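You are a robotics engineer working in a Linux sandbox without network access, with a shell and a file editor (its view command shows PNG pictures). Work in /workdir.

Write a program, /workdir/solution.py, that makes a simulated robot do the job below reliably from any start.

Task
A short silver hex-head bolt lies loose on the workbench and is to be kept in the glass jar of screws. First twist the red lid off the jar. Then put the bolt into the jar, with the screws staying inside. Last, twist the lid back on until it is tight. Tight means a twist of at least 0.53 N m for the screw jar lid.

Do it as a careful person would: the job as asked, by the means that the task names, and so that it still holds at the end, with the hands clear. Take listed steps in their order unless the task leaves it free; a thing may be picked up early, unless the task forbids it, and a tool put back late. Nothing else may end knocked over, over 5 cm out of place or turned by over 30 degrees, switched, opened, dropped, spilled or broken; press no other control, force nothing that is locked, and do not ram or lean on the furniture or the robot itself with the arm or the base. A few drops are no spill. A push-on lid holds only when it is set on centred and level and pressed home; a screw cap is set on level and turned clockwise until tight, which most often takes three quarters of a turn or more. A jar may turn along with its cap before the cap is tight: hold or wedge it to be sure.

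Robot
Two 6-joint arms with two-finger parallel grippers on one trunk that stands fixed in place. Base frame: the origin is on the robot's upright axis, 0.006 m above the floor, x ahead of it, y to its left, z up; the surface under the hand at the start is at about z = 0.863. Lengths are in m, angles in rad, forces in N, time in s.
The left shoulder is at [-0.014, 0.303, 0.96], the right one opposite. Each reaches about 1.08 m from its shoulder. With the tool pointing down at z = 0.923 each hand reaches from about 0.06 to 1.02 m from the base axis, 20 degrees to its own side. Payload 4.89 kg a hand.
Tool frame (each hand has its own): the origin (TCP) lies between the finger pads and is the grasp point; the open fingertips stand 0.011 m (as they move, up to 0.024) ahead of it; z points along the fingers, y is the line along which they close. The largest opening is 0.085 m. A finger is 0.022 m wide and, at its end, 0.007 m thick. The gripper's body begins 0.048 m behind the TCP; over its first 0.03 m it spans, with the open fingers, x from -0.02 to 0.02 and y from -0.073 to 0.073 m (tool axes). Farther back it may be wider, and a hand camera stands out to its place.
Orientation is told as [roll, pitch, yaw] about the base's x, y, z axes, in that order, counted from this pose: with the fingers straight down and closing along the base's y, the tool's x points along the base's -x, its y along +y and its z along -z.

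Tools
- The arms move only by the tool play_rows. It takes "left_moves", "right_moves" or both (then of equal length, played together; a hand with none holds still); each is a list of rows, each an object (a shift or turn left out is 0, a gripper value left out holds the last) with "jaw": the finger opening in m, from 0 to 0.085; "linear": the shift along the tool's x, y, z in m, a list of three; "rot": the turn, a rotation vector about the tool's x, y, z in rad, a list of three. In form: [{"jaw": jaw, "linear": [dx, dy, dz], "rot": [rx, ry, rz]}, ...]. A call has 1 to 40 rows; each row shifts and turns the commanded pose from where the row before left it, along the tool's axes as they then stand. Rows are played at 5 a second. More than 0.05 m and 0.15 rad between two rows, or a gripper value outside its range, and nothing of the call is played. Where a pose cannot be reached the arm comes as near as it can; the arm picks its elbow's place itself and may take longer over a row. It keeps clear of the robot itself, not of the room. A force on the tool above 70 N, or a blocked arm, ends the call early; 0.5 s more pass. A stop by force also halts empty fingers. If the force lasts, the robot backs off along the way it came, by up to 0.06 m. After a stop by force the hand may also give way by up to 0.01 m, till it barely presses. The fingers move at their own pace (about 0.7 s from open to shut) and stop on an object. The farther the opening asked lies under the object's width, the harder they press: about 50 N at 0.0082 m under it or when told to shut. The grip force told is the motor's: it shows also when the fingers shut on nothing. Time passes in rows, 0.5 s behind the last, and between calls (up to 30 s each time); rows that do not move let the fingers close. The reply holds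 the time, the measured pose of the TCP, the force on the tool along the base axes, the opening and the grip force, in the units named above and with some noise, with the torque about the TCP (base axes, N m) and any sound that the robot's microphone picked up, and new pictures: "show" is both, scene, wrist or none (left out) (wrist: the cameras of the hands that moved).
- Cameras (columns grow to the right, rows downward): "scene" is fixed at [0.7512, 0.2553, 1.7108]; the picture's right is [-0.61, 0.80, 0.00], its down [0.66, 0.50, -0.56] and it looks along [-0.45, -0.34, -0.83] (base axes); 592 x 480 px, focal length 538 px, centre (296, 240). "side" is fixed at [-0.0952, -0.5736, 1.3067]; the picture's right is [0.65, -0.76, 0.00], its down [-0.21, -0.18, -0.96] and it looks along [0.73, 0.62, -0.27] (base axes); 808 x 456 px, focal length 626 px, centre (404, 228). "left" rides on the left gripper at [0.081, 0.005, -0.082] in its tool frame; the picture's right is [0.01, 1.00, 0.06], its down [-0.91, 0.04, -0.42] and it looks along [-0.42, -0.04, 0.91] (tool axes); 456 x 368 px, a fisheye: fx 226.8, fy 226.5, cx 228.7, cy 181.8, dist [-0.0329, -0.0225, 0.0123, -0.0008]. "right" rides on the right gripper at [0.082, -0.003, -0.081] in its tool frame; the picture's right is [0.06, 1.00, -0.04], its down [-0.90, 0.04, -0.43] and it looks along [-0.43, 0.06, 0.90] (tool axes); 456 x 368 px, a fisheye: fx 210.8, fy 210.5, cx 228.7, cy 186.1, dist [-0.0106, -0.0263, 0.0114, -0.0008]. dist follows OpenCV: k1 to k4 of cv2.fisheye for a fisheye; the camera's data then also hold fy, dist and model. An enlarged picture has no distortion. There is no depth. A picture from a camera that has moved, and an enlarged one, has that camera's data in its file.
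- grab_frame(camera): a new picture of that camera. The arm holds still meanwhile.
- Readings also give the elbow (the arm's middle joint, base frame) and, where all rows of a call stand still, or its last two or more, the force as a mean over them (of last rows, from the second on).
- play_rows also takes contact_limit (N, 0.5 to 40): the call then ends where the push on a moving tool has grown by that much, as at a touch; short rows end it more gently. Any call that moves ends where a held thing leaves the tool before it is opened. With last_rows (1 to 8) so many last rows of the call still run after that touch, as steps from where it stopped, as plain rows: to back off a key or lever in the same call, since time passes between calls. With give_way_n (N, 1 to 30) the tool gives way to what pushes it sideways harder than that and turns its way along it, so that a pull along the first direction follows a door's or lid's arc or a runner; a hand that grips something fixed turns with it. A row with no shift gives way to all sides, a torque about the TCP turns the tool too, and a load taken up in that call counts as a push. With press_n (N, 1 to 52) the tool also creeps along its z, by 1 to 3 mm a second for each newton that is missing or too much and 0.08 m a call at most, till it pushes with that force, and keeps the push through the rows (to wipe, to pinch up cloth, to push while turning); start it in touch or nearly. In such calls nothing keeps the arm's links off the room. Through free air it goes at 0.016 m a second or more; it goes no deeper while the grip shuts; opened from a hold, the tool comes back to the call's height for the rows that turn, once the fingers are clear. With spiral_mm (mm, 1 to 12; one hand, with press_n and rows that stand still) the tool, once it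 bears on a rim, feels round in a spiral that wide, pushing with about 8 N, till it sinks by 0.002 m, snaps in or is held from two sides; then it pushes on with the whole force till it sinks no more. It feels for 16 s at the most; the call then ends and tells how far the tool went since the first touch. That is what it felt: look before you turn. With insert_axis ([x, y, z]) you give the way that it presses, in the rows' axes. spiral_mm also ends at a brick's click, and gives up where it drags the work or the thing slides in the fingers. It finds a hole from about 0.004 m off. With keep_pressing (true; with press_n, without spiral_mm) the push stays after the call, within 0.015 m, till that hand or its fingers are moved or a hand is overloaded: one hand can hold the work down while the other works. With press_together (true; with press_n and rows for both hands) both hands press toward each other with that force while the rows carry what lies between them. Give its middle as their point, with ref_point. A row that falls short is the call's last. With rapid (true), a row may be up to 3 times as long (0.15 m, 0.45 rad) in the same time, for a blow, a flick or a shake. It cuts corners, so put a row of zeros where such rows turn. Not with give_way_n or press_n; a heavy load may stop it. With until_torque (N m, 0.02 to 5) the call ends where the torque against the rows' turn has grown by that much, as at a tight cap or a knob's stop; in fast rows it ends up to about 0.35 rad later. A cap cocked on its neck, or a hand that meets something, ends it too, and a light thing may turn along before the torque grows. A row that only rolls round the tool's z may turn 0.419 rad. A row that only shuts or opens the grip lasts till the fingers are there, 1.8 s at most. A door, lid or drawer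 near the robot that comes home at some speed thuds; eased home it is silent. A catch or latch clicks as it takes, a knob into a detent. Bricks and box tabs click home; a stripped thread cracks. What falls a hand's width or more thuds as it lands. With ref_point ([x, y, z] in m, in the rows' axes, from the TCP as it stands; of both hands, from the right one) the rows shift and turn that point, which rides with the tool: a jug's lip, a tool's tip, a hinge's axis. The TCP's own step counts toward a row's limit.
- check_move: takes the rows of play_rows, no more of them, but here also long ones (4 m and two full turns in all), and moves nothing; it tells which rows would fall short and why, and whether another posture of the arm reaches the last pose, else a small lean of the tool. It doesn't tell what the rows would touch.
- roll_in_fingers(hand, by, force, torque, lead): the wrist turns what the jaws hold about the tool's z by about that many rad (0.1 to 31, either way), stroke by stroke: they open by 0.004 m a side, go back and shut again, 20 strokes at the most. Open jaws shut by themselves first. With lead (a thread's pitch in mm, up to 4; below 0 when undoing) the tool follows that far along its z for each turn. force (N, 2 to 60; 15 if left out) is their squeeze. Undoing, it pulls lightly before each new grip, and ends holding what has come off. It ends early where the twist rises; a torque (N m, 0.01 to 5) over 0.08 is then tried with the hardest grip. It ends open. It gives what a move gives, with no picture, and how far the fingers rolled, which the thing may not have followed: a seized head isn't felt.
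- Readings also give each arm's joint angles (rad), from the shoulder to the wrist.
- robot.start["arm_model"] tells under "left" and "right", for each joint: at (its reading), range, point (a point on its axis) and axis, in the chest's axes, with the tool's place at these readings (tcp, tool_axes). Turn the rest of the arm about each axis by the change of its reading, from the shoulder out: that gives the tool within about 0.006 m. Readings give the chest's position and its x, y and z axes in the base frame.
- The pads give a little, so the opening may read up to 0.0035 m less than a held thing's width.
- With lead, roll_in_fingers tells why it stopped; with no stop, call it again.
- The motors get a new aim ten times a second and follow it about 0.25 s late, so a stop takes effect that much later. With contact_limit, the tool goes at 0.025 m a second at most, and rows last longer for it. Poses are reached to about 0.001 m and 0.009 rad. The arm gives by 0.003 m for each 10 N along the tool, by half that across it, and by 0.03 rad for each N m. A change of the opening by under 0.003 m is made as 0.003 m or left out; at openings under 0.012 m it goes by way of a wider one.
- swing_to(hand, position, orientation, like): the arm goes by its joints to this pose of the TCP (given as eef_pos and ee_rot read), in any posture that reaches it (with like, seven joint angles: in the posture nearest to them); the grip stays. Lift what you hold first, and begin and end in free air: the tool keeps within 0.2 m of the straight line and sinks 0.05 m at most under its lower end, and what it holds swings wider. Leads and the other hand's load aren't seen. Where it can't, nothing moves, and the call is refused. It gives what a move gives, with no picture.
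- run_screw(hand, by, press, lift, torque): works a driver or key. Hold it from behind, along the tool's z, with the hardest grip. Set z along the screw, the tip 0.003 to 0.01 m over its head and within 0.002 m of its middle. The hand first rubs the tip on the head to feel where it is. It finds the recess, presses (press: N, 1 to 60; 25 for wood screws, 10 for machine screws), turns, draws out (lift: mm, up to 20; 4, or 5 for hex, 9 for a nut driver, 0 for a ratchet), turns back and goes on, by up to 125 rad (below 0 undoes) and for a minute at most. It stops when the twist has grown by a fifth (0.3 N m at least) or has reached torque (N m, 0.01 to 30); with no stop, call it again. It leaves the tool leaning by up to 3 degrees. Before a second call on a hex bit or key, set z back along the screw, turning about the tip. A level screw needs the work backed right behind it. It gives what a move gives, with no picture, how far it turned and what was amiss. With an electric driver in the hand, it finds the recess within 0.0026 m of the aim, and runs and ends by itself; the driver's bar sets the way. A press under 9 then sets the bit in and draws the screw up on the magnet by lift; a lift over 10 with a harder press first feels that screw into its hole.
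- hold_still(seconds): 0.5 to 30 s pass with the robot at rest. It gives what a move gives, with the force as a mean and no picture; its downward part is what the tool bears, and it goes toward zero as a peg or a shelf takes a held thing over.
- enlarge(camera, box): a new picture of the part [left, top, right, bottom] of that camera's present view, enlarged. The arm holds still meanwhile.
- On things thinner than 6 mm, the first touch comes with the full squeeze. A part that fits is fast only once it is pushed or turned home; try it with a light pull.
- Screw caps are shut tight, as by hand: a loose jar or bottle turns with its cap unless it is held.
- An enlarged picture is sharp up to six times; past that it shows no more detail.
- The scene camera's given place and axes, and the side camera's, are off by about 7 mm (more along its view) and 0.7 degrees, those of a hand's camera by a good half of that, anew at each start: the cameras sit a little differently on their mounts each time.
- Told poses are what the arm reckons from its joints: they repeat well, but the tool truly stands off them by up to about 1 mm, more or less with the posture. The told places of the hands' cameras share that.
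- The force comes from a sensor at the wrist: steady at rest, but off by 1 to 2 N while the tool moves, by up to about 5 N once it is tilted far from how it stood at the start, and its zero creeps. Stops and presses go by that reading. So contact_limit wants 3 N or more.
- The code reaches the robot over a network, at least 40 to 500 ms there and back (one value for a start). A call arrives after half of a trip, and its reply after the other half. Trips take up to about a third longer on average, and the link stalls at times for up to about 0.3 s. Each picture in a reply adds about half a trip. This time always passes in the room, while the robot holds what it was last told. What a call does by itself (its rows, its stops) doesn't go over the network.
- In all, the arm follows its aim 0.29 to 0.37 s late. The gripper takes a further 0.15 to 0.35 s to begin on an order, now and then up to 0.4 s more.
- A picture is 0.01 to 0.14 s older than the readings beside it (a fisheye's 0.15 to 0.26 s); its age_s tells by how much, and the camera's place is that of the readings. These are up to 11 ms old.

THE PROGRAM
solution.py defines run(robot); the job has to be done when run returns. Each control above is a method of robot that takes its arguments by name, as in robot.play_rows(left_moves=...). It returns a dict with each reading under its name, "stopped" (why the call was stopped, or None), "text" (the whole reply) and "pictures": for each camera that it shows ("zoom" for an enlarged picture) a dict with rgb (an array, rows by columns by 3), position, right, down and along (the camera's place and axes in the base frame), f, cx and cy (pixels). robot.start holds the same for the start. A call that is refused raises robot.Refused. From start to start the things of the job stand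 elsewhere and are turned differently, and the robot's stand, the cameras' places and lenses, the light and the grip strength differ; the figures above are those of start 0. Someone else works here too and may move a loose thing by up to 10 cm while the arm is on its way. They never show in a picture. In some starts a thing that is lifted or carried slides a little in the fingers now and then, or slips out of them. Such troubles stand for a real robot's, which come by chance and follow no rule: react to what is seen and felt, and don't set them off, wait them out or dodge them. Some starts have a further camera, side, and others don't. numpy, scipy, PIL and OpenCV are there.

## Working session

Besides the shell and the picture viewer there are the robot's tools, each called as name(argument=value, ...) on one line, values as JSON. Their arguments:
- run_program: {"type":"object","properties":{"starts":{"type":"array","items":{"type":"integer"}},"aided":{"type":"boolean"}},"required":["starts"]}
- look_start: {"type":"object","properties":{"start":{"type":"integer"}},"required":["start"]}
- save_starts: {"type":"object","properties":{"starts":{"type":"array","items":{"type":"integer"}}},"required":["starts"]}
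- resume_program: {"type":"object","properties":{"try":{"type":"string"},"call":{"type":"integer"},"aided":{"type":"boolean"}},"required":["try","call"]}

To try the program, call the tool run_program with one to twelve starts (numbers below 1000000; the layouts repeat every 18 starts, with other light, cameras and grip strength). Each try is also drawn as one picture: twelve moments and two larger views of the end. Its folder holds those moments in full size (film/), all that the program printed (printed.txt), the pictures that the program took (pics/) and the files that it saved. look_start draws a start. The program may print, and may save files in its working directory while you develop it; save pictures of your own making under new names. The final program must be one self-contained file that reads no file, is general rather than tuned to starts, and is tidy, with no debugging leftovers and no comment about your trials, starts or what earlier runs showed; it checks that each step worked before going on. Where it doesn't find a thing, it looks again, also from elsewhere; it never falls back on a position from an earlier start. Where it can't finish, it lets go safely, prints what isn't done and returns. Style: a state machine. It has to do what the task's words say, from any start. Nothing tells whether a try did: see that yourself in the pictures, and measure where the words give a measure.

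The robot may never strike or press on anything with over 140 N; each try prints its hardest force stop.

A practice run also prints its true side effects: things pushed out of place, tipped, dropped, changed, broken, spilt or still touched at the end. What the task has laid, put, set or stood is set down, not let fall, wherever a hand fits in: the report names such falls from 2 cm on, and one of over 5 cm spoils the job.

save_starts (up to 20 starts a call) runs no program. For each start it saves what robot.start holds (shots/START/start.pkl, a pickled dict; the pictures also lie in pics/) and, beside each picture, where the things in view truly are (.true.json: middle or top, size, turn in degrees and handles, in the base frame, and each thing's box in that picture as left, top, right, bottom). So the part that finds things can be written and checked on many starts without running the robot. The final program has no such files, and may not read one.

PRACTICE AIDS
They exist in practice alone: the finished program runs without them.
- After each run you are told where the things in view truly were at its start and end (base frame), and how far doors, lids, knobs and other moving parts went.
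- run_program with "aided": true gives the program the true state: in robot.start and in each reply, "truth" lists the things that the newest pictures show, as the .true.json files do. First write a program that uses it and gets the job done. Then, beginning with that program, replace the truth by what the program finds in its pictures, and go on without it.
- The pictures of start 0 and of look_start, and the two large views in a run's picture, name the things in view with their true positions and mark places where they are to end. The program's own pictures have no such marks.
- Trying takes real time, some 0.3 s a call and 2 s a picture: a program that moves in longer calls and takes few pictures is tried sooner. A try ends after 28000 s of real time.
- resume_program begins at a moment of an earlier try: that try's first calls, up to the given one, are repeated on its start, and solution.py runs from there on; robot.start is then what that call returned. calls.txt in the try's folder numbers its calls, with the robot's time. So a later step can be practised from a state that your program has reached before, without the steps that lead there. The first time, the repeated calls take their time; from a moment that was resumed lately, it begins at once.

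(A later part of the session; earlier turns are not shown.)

View /workdir/pics/m_scene0.png

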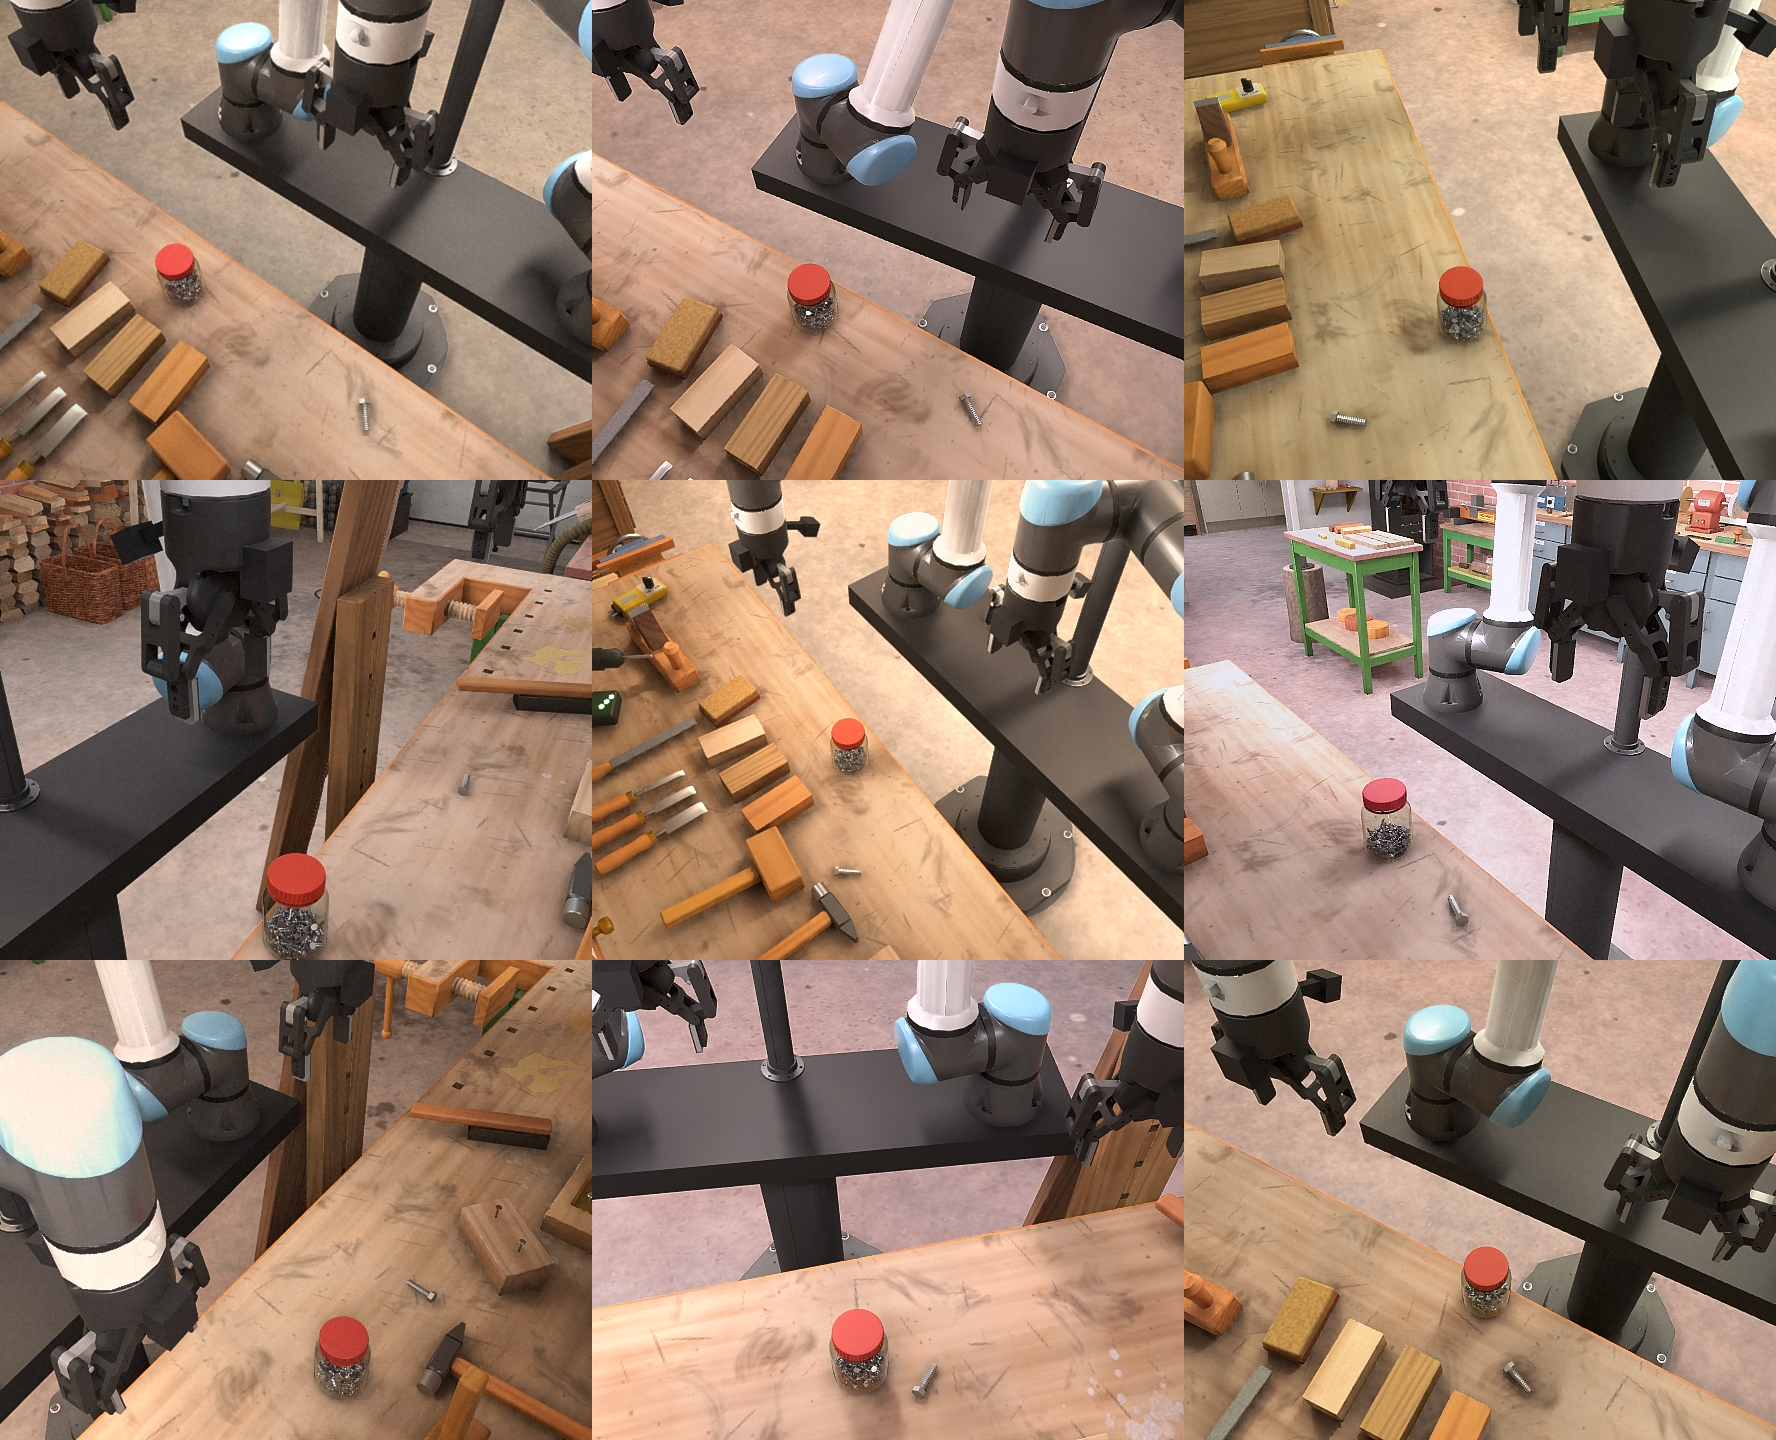

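View /workdir/pics/m_scene1.png

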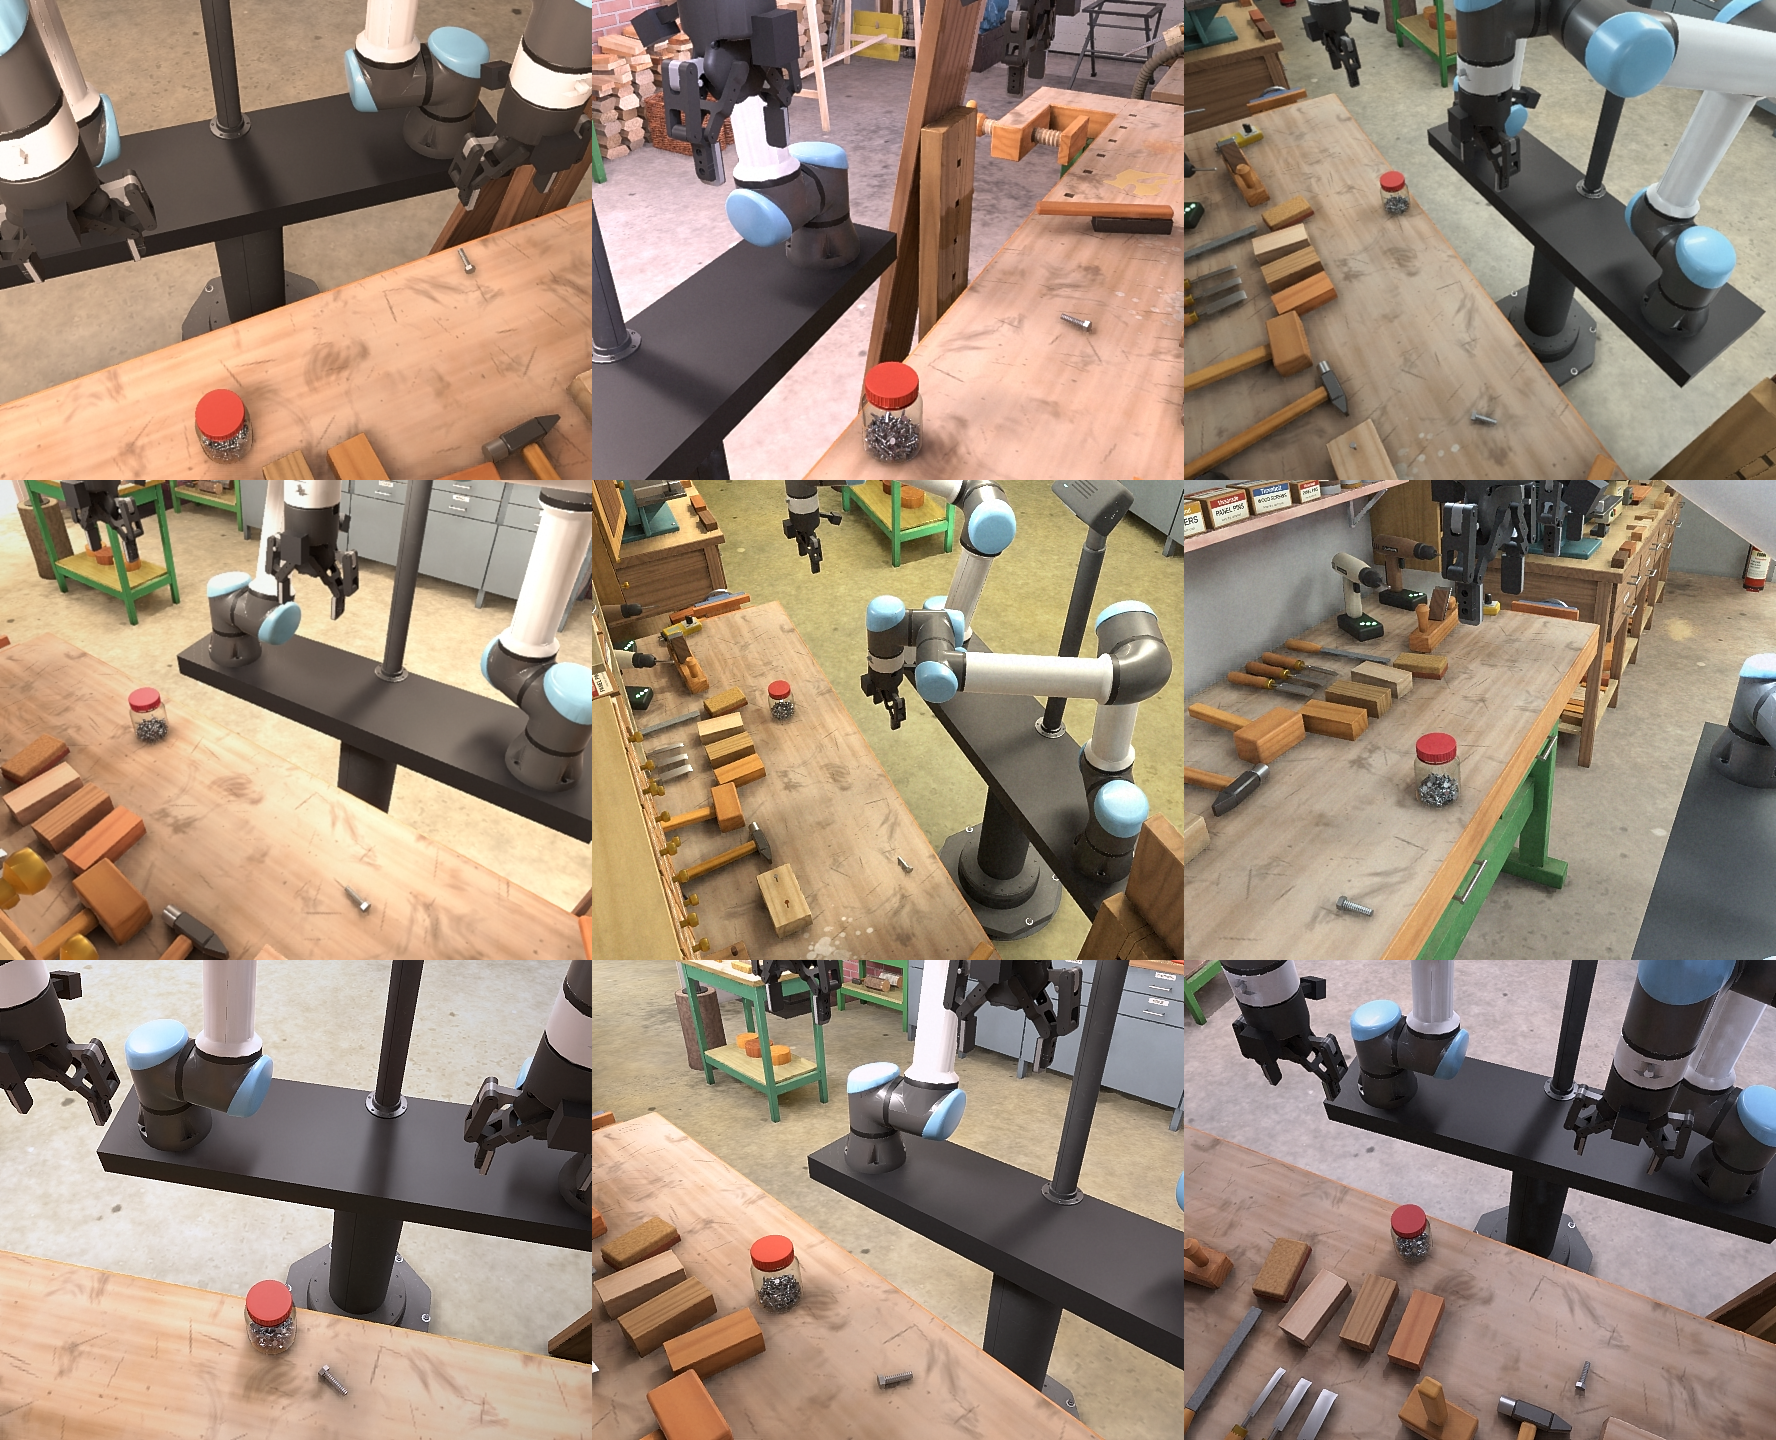

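```bash
cd /workdir; python3 -c "
from PIL import Image
W=Image.new('RGB',(456*4,368*2))
for j,i in enumerate([2,6,7,13]):
    W.paste(Image.open(f'shots/{i}/pics/000_left.png'),(j*456,0))
    W.paste(Image.open(f'shots/{i}/pics/000_right.png'),(j*456,368))
W.save('pics/m.png')
"
```

```text
(no output)
```

View /workdir/pics/m.png

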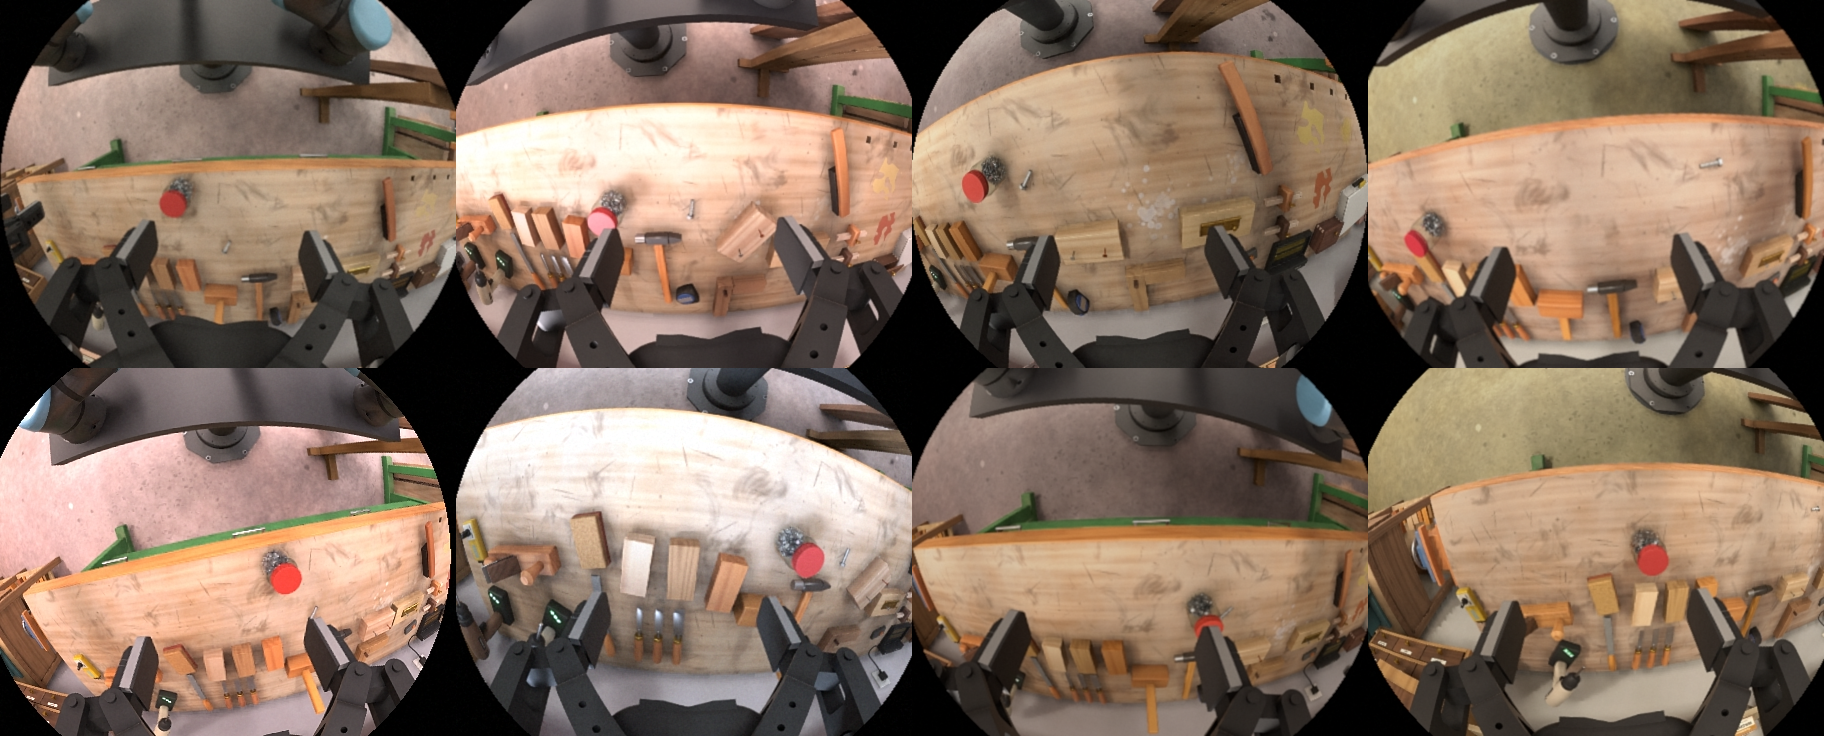

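```bash
mkdir -p /workdir/dev && cd /workdir/dev && cat > kin.py <<'E'
import math
import numpy as np
import cv2
from scipy.spatial.transform import Rotation

DOWN = np.diag([-1.0, 1.0, -1.0])
UP = np.array([0.0, 0.0, 1.0])


def unit(v):
    return np.asarray(v, float) / np.linalg.norm(v)


def wrap(a):
    return (a + math.pi) % (2 * math.pi) - math.pi


def turn(vector):
    """Rotation matrix of a rotation vector."""
    return cv2.Rodrigues(np.asarray(vector, float))[0]


def turn_between(a, b):
    """Rotation vector, in the axes of a, that turns a into b."""
    return Rotation.from_matrix(a.T @ b).as_rotvec()


def heading(a):
    return np.array([math.cos(a), math.sin(a), 0.0])


def from_above(yaw, lean=0.0):
    """Tool axes with the fingers down; a positive lean swings their tips toward the heading yaw."""
    return turn(UP * yaw) @ turn([0, -lean, 0]) @ DOWN


class Kinematics:
    """Closed-form kinematics of one arm, from the robot's own arm model."""

    def __init__(self, model, chest, chest_axes):
        axes = np.array(chest_axes, float).T
        self.at = np.array(model["at"], float)
        self.range = np.array(model["range"], float)
        self.point = np.array(model["point"]) @ axes.T + chest
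        self.axis = np.array(model["axis"]) @ axes.T
        self.tcp = axes @ model["tcp"] + chest
        self.tool = axes @ np.array(model["tool_axes"]).T
        p, a = self.point, self.axis
        self.across = unit(a[1] * [1, 1, 0])
        self.out = np.cross(self.across, UP)
        self.upper = self.in_plane(p[3] - p[1])
        self.fore = self.in_plane(p[4] - p[3])
        self.offset = (p[5] - p[0]) @ self.across
        self.link = (p[6] - p[5]) @ a[5]
        self.length = np.linalg.norm(self.tcp - p[6])

    def in_plane(self, v):
        return complex(v @ self.out, v[2])

    def forward(self, q):
        """Points on the joint axes, the TCP and the tool axes at these readings."""
        R, t, points = np.eye(3), np.zeros(3), []
        for p, a, d in zip(self.point, self.axis, np.asarray(q) - self.at):
            points.append(R @ p + t)
            step = turn(a * d)
            R, t = R @ step, t + R @ (p - step @ p)
        return np.array(points), R @ self.tcp + t, R @ self.tool

    def inverse(self, position, R, flip=1):
        """Readings for a pose with the elbow up, or None; flip picks one of the two wrist postures."""
        a = self.axis
        wrist = position - self.length * R[:, 2] - self.point[0]
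        radius = math.hypot(wrist[0], wrist[1])
        if radius < abs(self.offset) + 0.02:
            return None
        pan = math.atan2(wrist[1], wrist[0]) - math.asin(self.offset / radius) - math.atan2(self.out[1], self.out[0])
        back = turn(-UP * pan)
        wrist, R = back @ wrist, back @ R
        link = np.cross(self.across, R[:, 2])
        if np.linalg.norm(link) < 1e-3:
            return None
        link = unit(link) * flip * np.sign(np.cross(self.across, self.tool[:, 2]) @ a[5])
        goal = self.in_plane(wrist - self.link * link)
        bend = (abs(goal) ** 2 - abs(self.upper) ** 2 - abs(self.fore) ** 2) / (2 * abs(self.upper) * abs(self.fore))
        if abs(bend) > 1:
            return None
        elbow = math.acos(bend) + np.angle(self.fore / self.upper)
        shoulder = np.angle((self.upper + self.fore * np.exp(-1j * elbow)) / goal)
        pitch = np.angle(self.in_plane(a[5]) / self.in_plane(link))
        R = turn(-self.across * pitch) @ R
        swing = math.atan2(np.cross(self.tool[:, 2], R[:, 2]) @ a[5], self.tool[:, 2] @ R[:, 2])
        R = turn(-a[5] * swing) @ R
        roll = math.atan2(np.cross(self.tool[:, 0], R[:, 0]) @ a[6], self.tool[:, 0] @ R[:, 0])
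        sign = np.sign(a @ self.across)
        q = self.at + [pan * np.sign(a[0][2]), shoulder, 0, elbow * sign[3], (pitch - shoulder - elbow) * sign[4], swing, roll]
        middle = self.range.mean(1)
        q = middle + wrap(q - middle)
        return q if np.all((q >= self.range[:, 0] - 1e-9) & (q <= self.range[:, 1] + 1e-9)) else None
E
cat > t_kin.py <<'E'
from kin import *
import pickle,json,glob
np.set_printoptions(precision=2,suppress=True,linewidth=200)
def truth(i):
    T={}
    for f in glob.glob(f'../shots/{i}/pics/*.true.json'):
        for t in json.load(open(f))['things']: T[t['name']]=t
    return T
if __name__=='__main__':
  for i in range(18):
    s=pickle.load(open(f'../shots/{i}/start.pkl','rb'))
    K={h:Kinematics(s['arm_model'][h],np.array(s['chest position']),s['chest axes']) for h in('left','right')}
    T=truth(i); jar=np.array(T['screw jar']['centre'])
    print(i,jar, 'top elbow', {h:(None if (q:=K[h].inverse(jar+[0,0,.13],from_above(0))) is None else round(float(q[3]),2)) for h in K})
    for h in ['right'] + (['left'] if i in (1,12,13) else []):
        o=[]
        for a in range(-60,106,15):
            a=a if h=='right' else -a
            R=from_above(math.radians(a),math.pi/2-0.05)
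            for fl in(1,-1):
                q=K[h].inverse(jar,R,fl)
                if q is None: continue
                P,t,R2=K[h].forward(q)
                assert np.linalg.norm(t-jar)<2e-3 and np.abs(R-R2).max()<3e-3,(t,jar)
                if P[5][2]>P[6][2]: o.append(f'{a}:e{q[3]:.1f},w{q[5]:.1f},r{q[6]:.1f}')
        print('   ',h,' '.join(o))
E
python3 t_kin.py
```

```text
0 [ 0.51 -0.19  0.91] top elbow {'left': 1.17, 'right': 1.99}Traceback (most recent call last):
  File "/workdir/dev/t_kin.py", line 24, in <module>
    assert np.linalg.norm(t-jar)<2e-3 and np.abs(R-R2).max()<3e-3,(t,jar)
           ^^^^^^^^^^^^^^^^^^^^^^^^^^^^^^^^^^^^^^^^^^^^^^^^^^^^^^
AssertionError: (array([ 0.58, -0.26,  0.91]), array([ 0.51, -0.19,  0.91]))
```

```bash
cd /workdir/dev && sed -i 's/self.length = np.linalg.norm(self.tcp - p\[6\])/self.length = (self.tcp - p[5]) @ self.tool[:, 2]/' kin.py && python3 t_kin.py
```

```text
0 [ 0.51 -0.19  0.91] top elbow {'left': 0.99, 'right': 1.82}
    right -30:e2.1,w-2.7,r-3.0 45:e2.5,w-0.5,r3.1 60:e2.3,w-0.2,r2.9 75:e2.3,w0.1,r-2.7 90:e2.1,w0.3,r-3.0
1 [ 0.42 -0.25  0.93] top elbow {'left': 0.94, 'right': 2.02}
    right -60:e2.1,w2.9,r2.9 -30:e2.3,w-2.8,r-3.0 30:e2.8,w-0.4,r3.0 45:e2.6,w-0.1,r1.7 60:e2.7,w0.2,r-2.9 75:e2.5,w0.4,r-3.0
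    left 0:e1.2,w-2.8,r-3.0 -105:e1.5,w-0.3,r3.0
2 [0.5  0.03 0.92] top elbow {'left': 1.57, 'right': 1.44}
    right -60:e1.0,w2.7,r3.0 -45:e1.3,w3.0,r2.9 -15:e1.6,w-2.8,r-3.0 75:e2.0,w-0.5,r3.0 90:e1.8,w-0.2,r2.9 105:e1.9,w0.1,r-2.7
3 [ 0.49 -0.04  0.92] top elbow {'left': 1.46, 'right': 1.63}
    right -60:e1.3,w2.8,r3.0 -15:e1.9,w-2.7,r-3.0 75:e2.1,w-0.3,r3.0 90:e1.7,w-0.1,r1.7 105:e1.9,w0.2,r-2.9
4 [ 0.49 -0.07  0.92] top elbow {'left': 1.38, 'right': 1.69}
    right -60:e1.5,w2.8,r3.0 -30:e1.7,w-3.0,r-2.9 -15:e2.0,w-2.7,r-3.0 75:e2.2,w-0.2,r2.9 90:e2.2,w0.1,r-2.5 105:e1.9,w0.3,r-3.0
5 [0.53 0.02 0.92] top elbow {'left': 1.49, 'right': 1.42}
    right -60:e1.0,w2.8,r3.0 -15:e1.7,w-2.7,r-3.0 75:e2.0,w-0.4,r3.0 90:e1.7,w-0.1,r2.8 105:e1.8,w0.1,r-2.8
6 [0.59 0.   0.93] top elbow {'left': 1.3, 'right': 1.28}
    right -60:e0.9,w2.8,r3.0 -30:e1.3,w-2.9,r-2.9 75:e1.8,w-0.4,r3.0 90:e1.5,w-0.1,r2.6 105:e1.6,w0.2,r-2.9
7 [0.61 0.1  0.92] top elbow {'left': 1.4, 'right': 0.96}
    right -15:e1.3,w-2.7,r-3.0 90:e1.4,w-0.2,r2.9 105:e1.6,w0.1,r-2.1
8 [ 0.4  -0.14  0.92] top elbow {'left': 1.36, 'right': 1.96}
    right -60:e1.8,w2.8,r3.0 -15:e2.3,w-2.7,r-3.0 60:e2.6,w-0.2,r2.9 75:e2.7,w0.1,r-2.6 90:e2.4,w0.3,r-3.0 105:e2.2,w0.5,r-3.0
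9 [ 0.59 -0.14  0.91] top elbow {'left': 0.89, 'right': 1.55}
    right -30:e1.8,w-2.7,r-3.0 60:e2.1,w-0.4,r3.0 75:e1.8,w-0.1,r2.5 90:e1.8,w0.2,r-2.9 105:e1.6,w0.4,r-3.0
10 [ 0.46 -0.04  0.93] top elbow {'left': 1.49, 'right': 1.68}
    right -60:e1.4,w2.7,r3.0 -15:e1.9,w-2.8,r-3.0 75:e2.2,w-0.3,r3.0 90:e2.4,w0.0,r-1.6 90:e1.8,w-0.1,r1.5 105:e2.0,w0.3,r-2.9
11 [ 0.46 -0.19  0.92] top elbow {'left': 1.07, 'right': 1.89}
    right -60:e1.9,w2.9,r2.9 -30:e2.1,w-2.8,r-3.0 45:e2.6,w-0.4,r3.0 60:e2.4,w-0.1,r2.7 75:e2.4,w0.2,r-2.8 90:e2.2,w0.4,r-3.0
12 [ 0.48 -0.3   0.91] top elbow {'left': 0.44, 'right': 1.97}
    right -45:e2.2,w-2.8,r-3.0 30:e2.7,w-0.4,r3.0 45:e2.4,w-0.1,r2.0 60:e2.5,w0.2,r-2.9 75:e2.3,w0.4,r-3.0
    left 0:e0.8,w-2.7,r-3.0 -105:e1.1,w-0.3,r3.0
13 [ 0.62 -0.34  0.92] top elbow {'left': None, 'right': 1.64}
    right -60:e1.7,w-2.9,r-2.9 -45:e2.0,w-2.6,r-3.1 45:e2.1,w-0.2,r2.9 60:e2.2,w0.1,r-2.5 75:e1.9,w0.3,r-3.0 90:e1.6,w0.5,r-3.1
    left 
14 [0.51 0.02 0.93] top elbow {'left': 1.52, 'right': 1.43}
    right -60:e1.1,w2.7,r3.0 -15:e1.7,w-2.7,r-3.0 75:e2.0,w-0.4,r3.0 90:e1.8,w-0.1,r2.8 105:e1.8,w0.1,r-2.8
15 [ 0.5  -0.1   0.93] top elbow {'left': 1.24, 'right': 1.69}
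    right -60:e1.5,w2.9,r3.0 -30:e1.8,w-2.9,r-2.9 60:e2.3,w-0.4,r3.0 75:e2.1,w-0.1,r2.8 90:e2.1,w0.1,r-2.8 105:e1.9,w0.4,r-3.0
16 [ 0.56 -0.17  0.92] top elbow {'left': 0.86, 'right': 1.65}
    right -30:e1.9,w-2.7,r-3.0 60:e2.2,w-0.3,r3.0 75:e2.3,w0.1,r-1.9 90:e1.9,w0.3,r-3.0 105:e1.7,w0.5,r-3.0
17 [ 0.5  -0.15  0.93] top elbow {'left': 1.11, 'right': 1.75}
    right -60:e1.7,w2.9,r2.9 -30:e2.0,w-2.8,r-3.0 60:e2.3,w-0.3,r3.0 75:e2.0,w-0.1,r1.6 90:e2.1,w0.2,r-2.9 105:e1.9,w0.5,r-3.0
```

```bash
cd /workdir/dev && cat > arm0.py <<'E'

import pickle
np.set_printoptions(precision=4,suppress=True,linewidth=200)
class Arm:
    def __init__(self, robot, side):
        self.robot, self.side = robot, side
        s = robot.start
        self.kin = Kinematics(s["arm_model"][side], np.array(s["chest position"]), s["chest axes"]) if 'arm_model' in s else None
        self.take(s)
    def take(self, r):
        g = lambda n: np.array(r[f"{self.side}_{n}"], float)
        self.p = g("eef_pos"); self.R = Rotation.from_euler("xyz", g("ee_rot")).as_matrix() @ DOWN
        self.q = g("joint angles"); self.w = float(g("gripper_width")); self.f = g("force"); self.t = g("ft_torque"); self.g=float(g('grasp_force'))
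        self.r = r
        return r
    def log(self, what):
        print(f"[{self.r['clock']}] {self.side} {what}: p {self.p} rot {self.r[self.side+'_ee_rot']} w {self.w} g {self.g} f {self.f} t {self.t} q {self.q} stopped {self.r['stopped']}")
    def rows(self, p, R, step=0.04, ang=0.14, jaw=None):
        rv = turn_between(self.R, R)
        n = max(1, math.ceil(np.linalg.norm(p - self.p) / step), math.ceil(np.linalg.norm(rv) / ang))
        rows = [{"linear": ((self.R @ turn(rv * k / n)).T @ (p - self.p) / n).tolist(), "rot": (rv / n).tolist()} for k in range(n)]
        if jaw is not None: rows[0]["jaw"] = jaw
        return rows
    def play(self, rows, **kw):
        for i in range(0, len(rows), 40):
            r = self.take(self.robot.play_rows(**{self.side + "_moves": rows[i:i + 40]}, **kw))
            if r["stopped"]: break
        return r
    def move(self, p, R=None, step=0.04, jaw=None, **kw):
        R = self.R if R is None else R
        r = self.play(self.rows(np.asarray(p, float), R, step, jaw=jaw), **kw)
        self.log(f"move err {self.p-p} {turn_between(R,self.R)}")
        return r
    def check(self, p, R):
        r = self.robot.check_move(**{self.side + "_moves": self.rows(np.asarray(p, float), R)})
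        print('check', {k:v for k,v in r.items() if k!='pictures'})
    def jaw(self, w):
        self.play([{"jaw": w}, {}, {}]); self.log(f"jaw {w}")
    def swing(self, p, R, q):
        self.take(self.robot.swing_to(hand=self.side, position=list(map(float,p)), orientation=Rotation.from_matrix(R @ DOWN).as_euler("xyz").tolist(), like=q.tolist()))
        self.log("swing")
def project(c, p):
    d = np.asarray(p, float) - c["position"]
    x, y, z = d @ c["right"], d @ c["down"], d @ c["along"]
    if c.get("model") == "fisheye":
        r = np.maximum(np.hypot(x, y), 1e-9); a = np.arctan2(r, z)
        k = a * np.polyval([*c["dist"][::-1], 1], a * a) / r
    else:
        k = 1 / z
    return np.stack([c["cx"] + c["f"] * k * x, c["cy"] + c.get("fy", c["f"]) * k * y], -1)
N=[0]
def keep(r, tag):
    for n,c in r['pictures'].items():
        pickle.dump((c,r.get('truth')), open(f'v{N[0]:02d}_{tag}_{n}.pkl','wb')); N[0]+=1
    return next(iter(r['pictures'].values()))
def zoom(robot, cam, c, p, size, tag):
    u = project(c, p); h = size * c['f'] / np.linalg.norm(p - c['position'])
    H, W = c['rgb'].shape[:2]
    box = [int(max(0, u[0] - h)), int(max(0, u[1] - h)), int(min(W, u[0] + h)), int(min(H, u[1] + h))]
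    try:
        z = keep(robot.enlarge(camera=cam, box=box), tag)
        print('zoom', cam, box, {k: (v.shape if k == 'rgb' else v) for k, v in z.items()})
    except robot.Refused as e: print('refused', box, e)
E
cat > e1.py <<'E'
def run(robot):
    T = {t['name']: t for t in robot.start['truth']}
    print(T)
    L, R = Arm(robot, 'left'), Arm(robot, 'right')
    P = robot.start['pictures']
    jar = np.array(T['screw jar']['centre']); z0 = T['screw jar']['foot_top_z'][0]
    bolt = np.array(T['short hex bolt']['centre'])
    zoom(robot, 'side', P['side'], jar, 0.07, 'jar')
    zoom(robot, 'left', P['left'], bolt, 0.05, 'bolt')
    L.move([0.4,0.2,1.2])
    Rh = from_above(math.radians(45), math.pi / 2 - 0.12)
    g = np.array([*jar[:2], z0 + 0.04])
    pre = g - 0.08 * heading(math.radians(45))
    q = R.kin.inverse(pre + [0, 0, 0.2], Rh, -1); print(q)
    R.swing(pre + [0, 0, 0.2], Rh, q); print(R.r['text'])
    R.move(pre, Rh, show='both'); keep(R.r,'pre')
    R.move(g, Rh, step=0.01, contact_limit=8)
    R.jaw(0.06)
    zoom(robot, 'scene', P['scene'], g-0.1*Rh[:,2], 0.2, 'holder')
    top = np.array([*jar[:2], z0 + 0.102])
    RL = from_above(math.radians(-135))
    L.move(top + [0, 0, 0.12], RL, show='both'); keep(L.r,'over')
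    L.check(top + [0, 0, 0.0], RL)
    L.move(top + [0, 0, 0.03], RL, contact_limit=8, show='both'); keep(L.r,'near')
    L.move(top + [0, 0, 0.002], RL, contact_limit=8, show='both'); keep(L.r,'at')
    print(L.r['text'])
    zoom(robot, 'scene', P['scene'], top+[0,0,0.03], 0.2, 'both')
    zoom(robot, 'side', P['side'], top+[0,0,0.03], 0.2, 'both')
    for s in (1,-1):
        r = robot.check_move(left_moves=[{'rot':[0,0,s*0.1]}]*35); print(s, {k:v for k,v in r.items() if k!='pictures'})
E
cat kin.py arm0.py e1.py > ../solution.py
```

```text
(no output)
```

run_program(starts=[0], aided=true)

```text
start 0: the program ran to its end; ended at 23 s after 16 calls; force stops 0; side effects: none; picture: runs/002_start0/film.png
truly, at the start (base frame, m): screw jar middle [0.507, -0.188, 0.912], turned -164.0 degrees; short hex bolt middle [0.499, 0.186, 0.871], turned 39.0 degrees; screw jar lid middle [0.507, -0.188, 0.957], turned -164.0 degrees; cordless screwdriver bit middle [0.73, -0.43, 1.028], turned to -0.0 degrees (shut 0.0, open 360.0); pine block middle [0.646, -0.259, 0.883], turned -6.0 degrees; cork sanding block middle [0.606, -0.359, 0.879], turned 10.0 degrees; oak block middle [0.657, -0.169, 0.883], turned 2.0 degrees; beech block middle [0.646, -0.079, 0.883], turned 4.0 degrees
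truly, at the end (base frame, m): screw jar middle [0.507, -0.188, 0.912], turned -164.0 degrees; short hex bolt middle [0.499, 0.186, 0.871], turned 39.0 degrees; screw jar lid middle [0.507, -0.188, 0.957], turned -164.0 degrees; oak block middle [0.657, -0.169, 0.883], turned 2.0 degrees; pine block middle [0.646, -0.259, 0.883], turned -6.0 degrees; cork sanding block middle [0.606, -0.359, 0.879], turned 10.0 degrees; beech block middle [0.646, -0.079, 0.883], turned 4.0 degrees; joiner mallet middle [0.791, 0.012, 0.891], turned 175.0 degrees; cordless screwdriver bit middle [0.73, -0.43, 1.028], turned to -0.0 degrees (shut 0.0, open 360.0); joiner bench bit drawer middle [0.63, -0.042, 0.677], slid to 0.0 (shut 0.0, open 0.336); wooden smoothing plane middle [0.666, -0.559, 0.918], turned 95.0 degrees; wide bench chisel middle [0.861, -0.159, 0.876], turned 3.0 degrees; medium bench chisel middle [0.861, -0.209, 0.876], turned 0.0 degrees; narrow bench chisel middle [0.861, -0.259, 0.876], turned -3.0 degrees; cabinet rasp middle [0.826, -0.35, 0.876], turned 2.0 degrees; cross-pein hammer middle [0.798, 0.156, 0.875], turned -177.0 degrees
truly, parts that move: cordless screwdriver bit turns from 0 (shut) to 360 (open) degrees: -0 at the start, -0 to -0 on the way, -0 at the end; joiner bench bit drawer slides from 0 (shut) to 336 (open) mm: 0 at the start, 0 to 0 on the way, 0 at the end; joiner bench fixings drawer slides from 0 (shut) to 336 (open) mm: 0 at the start, 0 to 0 on the way, 0 at the end
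'text': 'every row is in reach', 'every row is in reach': '', 'truth': [{'name': 'screw jar', 'centre': [0.507, -0.188, 0.912], 'size': [0.072, 0.072, 0.098], 'yaw': -164.0, 'tilt': 0, 'foot_top_z': [0.863, 0.961]}, {'name': 'short hex bolt', 'centre': [0.499, 0.186, 0.871], 'size': [0.047, 0.017, 0.016], 'yaw': 39.0, 'tilt': 0, 'foot_top_z': [0.863, 0.879]}, {'name': 'screw jar lid', 'centre': [0.507, -0.188, 0.957], 'size': [0.061, 0.061, 0.015], 'yaw': -164.0, 'tilt': 0, 'foot_top_z': [0.95, 0.965]}, {'name': 'oak block', 'centre': [0.657, -0.169, 0.883], 'size': [0.12, 0.055, 0.04], 'yaw': 2.0, 'tilt': 0, 'foot_top_z': [0.863, 0.903]}, {'name': 'pine block', 'centre': [0.646, -0.259, 0.883], 'size': [0.12, 0.055, 0.04], 'yaw': -6.0, 'tilt': 0, 'foot_top_z': [0.863, 0.903]}, {'name': 'cork sanding block', 'centre': [0.606, -0.359, 0.879], 'size': [0.112, 0.062, 0.032], 'yaw': 10.0, 'tilt': 0, 'foot_top_z': [0.863, 0.895]}, {'name': 'beech block', 'centre': [0.646, -0.079, 0.883], 'size': [0.12, 0.055, 0.04], 'yaw': 4.0, 'tilt': 0, 'foot_top_z': [0.863, 0.903]}, {'name': 'joiner mallet', 'centre': [0.791, 0.012, 0.891], 'size': [0.23, 0.11, 0.055], 'yaw': 175.0, 'tilt': 0, 'foot_top_z': [0.863, 0.918]}, {'name': 'cordless screwdriver bit', 'centre': [0.73, -0.43, 1.028], 'moves': 'turns', 'axis': [-0.87, 0.5, 0.0], 'pivot': [0.754, -0.444, 1.028], 'now': -0.0, 'shut_open': [0.0, 360.0]}, {'name': 'joiner bench bit drawer', 'centre': [0.63, -0.042, 0.677], 'handles': [[0.425, -0.042, 0.689]], 'moves': 'slides', 'axis': [-1.0, 0.0, 0.0], 'now': 0.0, 'shut_open': [0.0, 0.336]}, {'name': 'wooden smoothing plane', 'centre': [0.666, -0.559, 0.918], 'size': [0.22, 0.056, 0.11], 'yaw': 95.0, 'tilt': 0, 'foot_top_z': [0.863, 0.973]}, {'name': 'wide bench chisel', 'centre': [0.861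, -0.159, 0.876], 'size': [0.21, 0.025, 0.026], 'yaw': 3.0, 'tilt': 0, 'foot_top_z': [0.863, 0.889]}, {'name': 'medium bench chisel', 'centre': [0.861, -0.209, 0.876], 'size': [0.21, 0.024, 0.026], 'yaw': 0.0, 'tilt': 0, 'foot_top_z': [0.863, 0.889]}, {'name': 'narrow bench chisel', 'centre': [0.861, -0.259, 0.876], 'size': [0.21, 0.024, 0.026], 'yaw': -3.0, 'tilt': 0, 'foot_top_z': [0.863, 0.889]}, {'name': 'cabinet rasp', 'centre': [0.826, -0.35, 0.876], 'size': [0.28, 0.024, 0.026], 'yaw': 2.0, 'tilt': 0, 'foot_top_z': [0.863, 0.889]}, {'name': 'cross-pein hammer', 'centre': [0.798, 0.156, 0.875], 'size': [0.296, 0.117, 0.026], 'yaw': -177.0, 'tilt': 0, 'foot_top_z': [0.861, 0.889]}]}
```

```bash
cd /workdir/runs/002_start0; ls . pics film; cat calls.txt | cut -c1-200; sed "s/'truth'.*//" printed.txt | cut -c1-420 | tail -n +2
```

```text
.:
calls.txt
film
film.png
pics
printed.txt
solution.py
v00_jar_zoom.pkl
v01_bolt_zoom.pkl
v02_pre_scene.pkl
v03_pre_right.pkl
v04_holder_zoom.pkl
v05_over_scene.pkl
v06_over_left.pkl
v07_near_scene.pkl
v08_near_left.pkl
v09_at_scene.pkl
v10_at_left.pkl
v11_both_zoom.pkl
v12_both_zoom.pkl

film:
00_0s.png
01_6s.png
02_6s.png
03_8s.png
04_8s.png
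05_16s.png
06_16s.png
07_20s.png
08_20s.png
09_22s.png
10_22s.png
11_23s.png

pics:
000_left.json
000_left.png
000_right.json
000_right.png
000_scene.json
000_scene.png
000_side.json
000_side.png
001_zoom.json
001_zoom.png
002_zoom.json
002_zoom.png
006_right.json
006_right.png
006_scene.json
006_scene.png
009_zoom.json
009_zoom.png
010_left.json
010_left.png
010_scene.json
010_scene.png
012_left.json
012_left.png
012_scene.json
012_scene.png
013_left.json
013_left.png
013_scene.json
013_scene.png
014_zoom.json
014_zoom.png
015_zoom.json
015_zoom.png
1 0.1 s enlarge
2 0.3 s enlarge
3 2.0 s play_rows
4 5.6 s swing_to
5 7.7 s play_rows
6 9.8 s play_rows
7 11.5 s play_rows
8 11.7 s enlarge
9 15.9 s play_rows
10 16.2 s check_move
11 20.4 s play_rows
12 22.4 s play_rows
13 22.7 s enlarge
14 22.9 s enlarge
15 23.1 s check_move
16 23.3 s check_move
zoom side [426, 322, 533, 429] {'position': array([-0.0952, -0.5736,  1.3067]), 'right': array([ 0.6474, -0.7622,  0.    ]), 'down': array([-0.2077, -0.1764, -0.9622]), 'along': array([ 0.7333,  0.6229, -0.2725]), 'f': 2669.6, 'cx': 82.2, 'cy': -400.6, 'age_s': 0.09, 'rgb': (456, 808, 3)}
zoom left [271, 153, 314, 196] {'position': array([0.3017, 0.0617, 1.345 ]), 'right': array([-0.0144,  0.9983, -0.0564]), 'down': array([0.9072, 0.0368, 0.4192]), 'along': array([ 0.4205, -0.0452, -0.9061]), 'f': 1701.1, 'cx': -273.3, 'cy': 286.2, 'age_s': 0.229, 'rgb': (456, 456, 3)}
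[2.0] left move err [ 0.0003 -0.0004  0.    ] [ 0.004  0.002 -0.   ]: p [0.4003 0.1996 1.2   ] rot [-0.004, 0.002, 0.0] w 0.0853 g 0.0 f [ 0.2 -0.5  0.1] t [0.08 0.02 0.  ] q [ 0.236 -0.246  0.     1.637  1.391  1.567  0.236] stopped None
[-0.6286 -0.2956  0.      2.2737 -0.2485 -0.1976  2.4953]
[5.6] right swing: p [ 0.4501 -0.2447  1.1032] rot [-0.002, -1.451, 0.786] w 0.0853 g 0.1 f [ 3.3  0.8 -0.8] t [-0.06 -0.11  0.2 ] q [-0.628 -0.298  0.     2.274 -0.25  -0.199  2.498] stopped None
clock: 5.6
left_eef_pos: [0.3998, 0.1996, 1.1998]
left_ee_rot: [0.0, 0.0, 0.0]
left_force: [0.4, -0.1, -0.3]
left_ft_torque: [0.01, 0.05, 0.0]
left_gripper_width: 0.0853
left_grasp_force: 0.0
left_joint angles: [0.237, -0.246, 0.0, 1.639, 1.393, 1.571, 0.239]
left_elbow: [-0.0421, 0.438, 1.372]
right_eef_pos: [0.4501, -0.2447, 1.1032]
right_ee_rot: [-0.002, -1.451, 0.786]
right_force: [3.3, 0.8, -0.8]
right_ft_torque: [-0.06, -0.11, 0.2]
right_gripper_width: 0.0853
right_grasp_force: 0.1
right_joint angles: [-0.628, -0.298, 0.0, 2.274, -0.25, -0.199, 2.498]
right_elbow: [-0.0371, -0.341, 1.3659]
chest position: [-0.0001, 0.0, 0.96]
chest axes: [[1.0, 0.0, 0.0], [0.0, 1.0, 0.0], [0.0, 0.0, 1.0]]
[7.7] right move err [-0.0005 -0.     -0.0001] [ 0.0006 -0.0012 -0.0029]: p [ 0.4499 -0.2446  0.9029] rot [-0.025, -1.452, 0.81] w 0.0853 g 0.1 f [ 2.2  1.5 -1.4] t [ 0.01 -0.17  0.04] q [-0.63   0.213  0.     2.548  0.538 -0.195  2.494] stopped None
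[9.8] right move err [-0.0417 -0.0402  0.0003] [ 0.0015  0.0018 -0.0019]: p [ 0.4653 -0.2282  0.9033] rot [-0.017, -1.449, 0.801] w 0.0853 g 0.0 f [ 2.6  1.7 -1. ] t [-0.01 -0.05  0.06] q [-0.51   0.166  0.     2.539  0.712 -0.302  2.733] stopped stopped in row 4 (right hand): the force on the tool changed by as much as was asked; the commanded pose now lies on the row's line, as far along as the tool got
[11.5] right jaw 0.06: p [ 0.4655 -0.2288  0.9028] rot [-0.014, -1.448, 0.797] w 0.0605 g 0.0 f [ 3.7  1.1 -1.6] t [ 0.02 -0.17  0.19] q [-0.511  0.166  0.     2.539  0.714 -0.302  2.735] stopped None
zoom scene [67, 121, 283, 336] {'position': array([0.7512, 0.2553, 1.7108]), 'right': array([-0.6056,  0.7958,  0.    ]), 'down': array([ 0.6595,  0.5019, -0.5596]), 'along': array([-0.4453, -0.3389, -0.8288]), 'f': 1201.6, 'cx': 566.1, 'cy': 265.7, 'age_s': 0.074, 'rgb': (480, 592, 3)}
[15.9] left move err [-0.0009  0.0005 -0.0013] [ 0.005   0.007  -0.0022]: p [ 0.5061 -0.1875  1.0837] rot [-0.005, 0.007, -2.354] w 0.0853 g 0.1 f [-0.3  0.6 -0.1] t [-0.09 -0.03  0.  ] q [ 0.761  0.635  0.     0.873  1.504  1.578 -1.593] stopped None
check {'stopped': None, 'text': 'every row is in reach', 'every row is in reach': '', 
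[20.4] left move err [ 0.0008 -0.0006 -0.0006] [-0.002  -0.003   0.0038]: p [ 0.5078 -0.1886  0.9944] rot [0.002, -0.003, -2.36] w 0.0853 g 0.0 f [-0.1 -0.1  0.4] t [ 0.01 -0.01  0.01] q [ 0.757  0.648  0.     1.086  1.735  1.567 -1.602] stopped None
[22.4] left move err [ 0.0002 -0.0004  0.0001] [-0.002  -0.003  -0.0052]: p [ 0.5072 -0.1884  0.9671] rot [0.002, -0.003, -2.351] w 0.0853 g 0.1 f [0.5 0.2 0.2] t [-0.04  0.07 -0.01] q [ 0.757  0.66   0.     1.136  1.796  1.567 -1.593] stopped None
clock: 22.4
left_eef_pos: [0.5072, -0.1884, 0.9671]
left_ee_rot: [0.002, -0.003, -2.351]
left_force: [0.5, 0.2, 0.2]
left_ft_torque: [-0.04, 0.07, -0.01]
left_gripper_width: 0.0853
left_grasp_force: 0.1
left_joint angles: [0.757, 0.66, 0.0, 1.136, 1.796, 1.567, -1.593]
left_elbow: [0.244, 0.236, 1.2958]
right_eef_pos: [0.4656, -0.2288, 0.9028]
right_ee_rot: [-0.014, -1.449, 0.796]
right_force: [3.0, 1.7, -1.0]
right_ft_torque: [-0.04, -0.08, 0.1]
right_gripper_width: 0.0605
right_grasp_force: 0.1
right_joint angles: [-0.511, 0.166, 0.0, 2.539, 0.714, -0.302, 2.735]
right_elbow: [0.125, -0.448, 1.379]
left joints allow a turn about the tool's z of: [1.396, -4.538]
chest position: [-0.0001, 0.0, 0.96]
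chest axes: [[1.0, 0.0, 0.0], [0.0, 1.0, 0.0], [0.0, 0.0, 1.0]]
zoom scene [43, 127, 289, 373] {'position': array([0.7512, 0.2553, 1.7108]), 'right': array([-0.6056,  0.7958,  0.    ]), 'down': array([ 0.6595,  0.5019, -0.5596]), 'along': array([-0.4453, -0.3389, -0.8288]), 'f': 1050.2, 'cx': 549.7, 'cy': 220.5, 'age_s': 0.09, 'rgb': (480, 592, 3)}
zoom side [321, 154, 643, 456] {'position': array([-0.0952, -0.5736,  1.3067]), 'right': array([ 0.6474, -0.7622,  0.    ]), 'down': array([-0.2077, -0.1764, -0.9622]), 'along': array([ 0.7333,  0.6229, -0.2725]), 'f': 945.9, 'cx': 286.2, 'cy': 111.7, 'age_s': 0.072, 'rgb': (456, 808, 3)}
1 {'stopped': None, 'text': 'left hand would fall short: row 16, 17, 18, 19, 20, 21, 22, 23, 24, 25, 26, 27, 28, 29, 30, 31, 32, 33, 34, 35 (row 16: joint 6 at its end (1 is at the shoulder); short by 0.001 m and 0.105 rad; another posture of the arm reaches the last pose)', 'left hand would fall short': 'row 16, 17, 18, 19, 20, 21, 22, 23, 24, 25, 26, 27, 28, 29, 30, 31, 32, 33, 34, 35 (row 16: joint 6 at its end (1
-1 {'stopped': None, 'text': 'every row is in reach', 'every row is in reach': '', 
```

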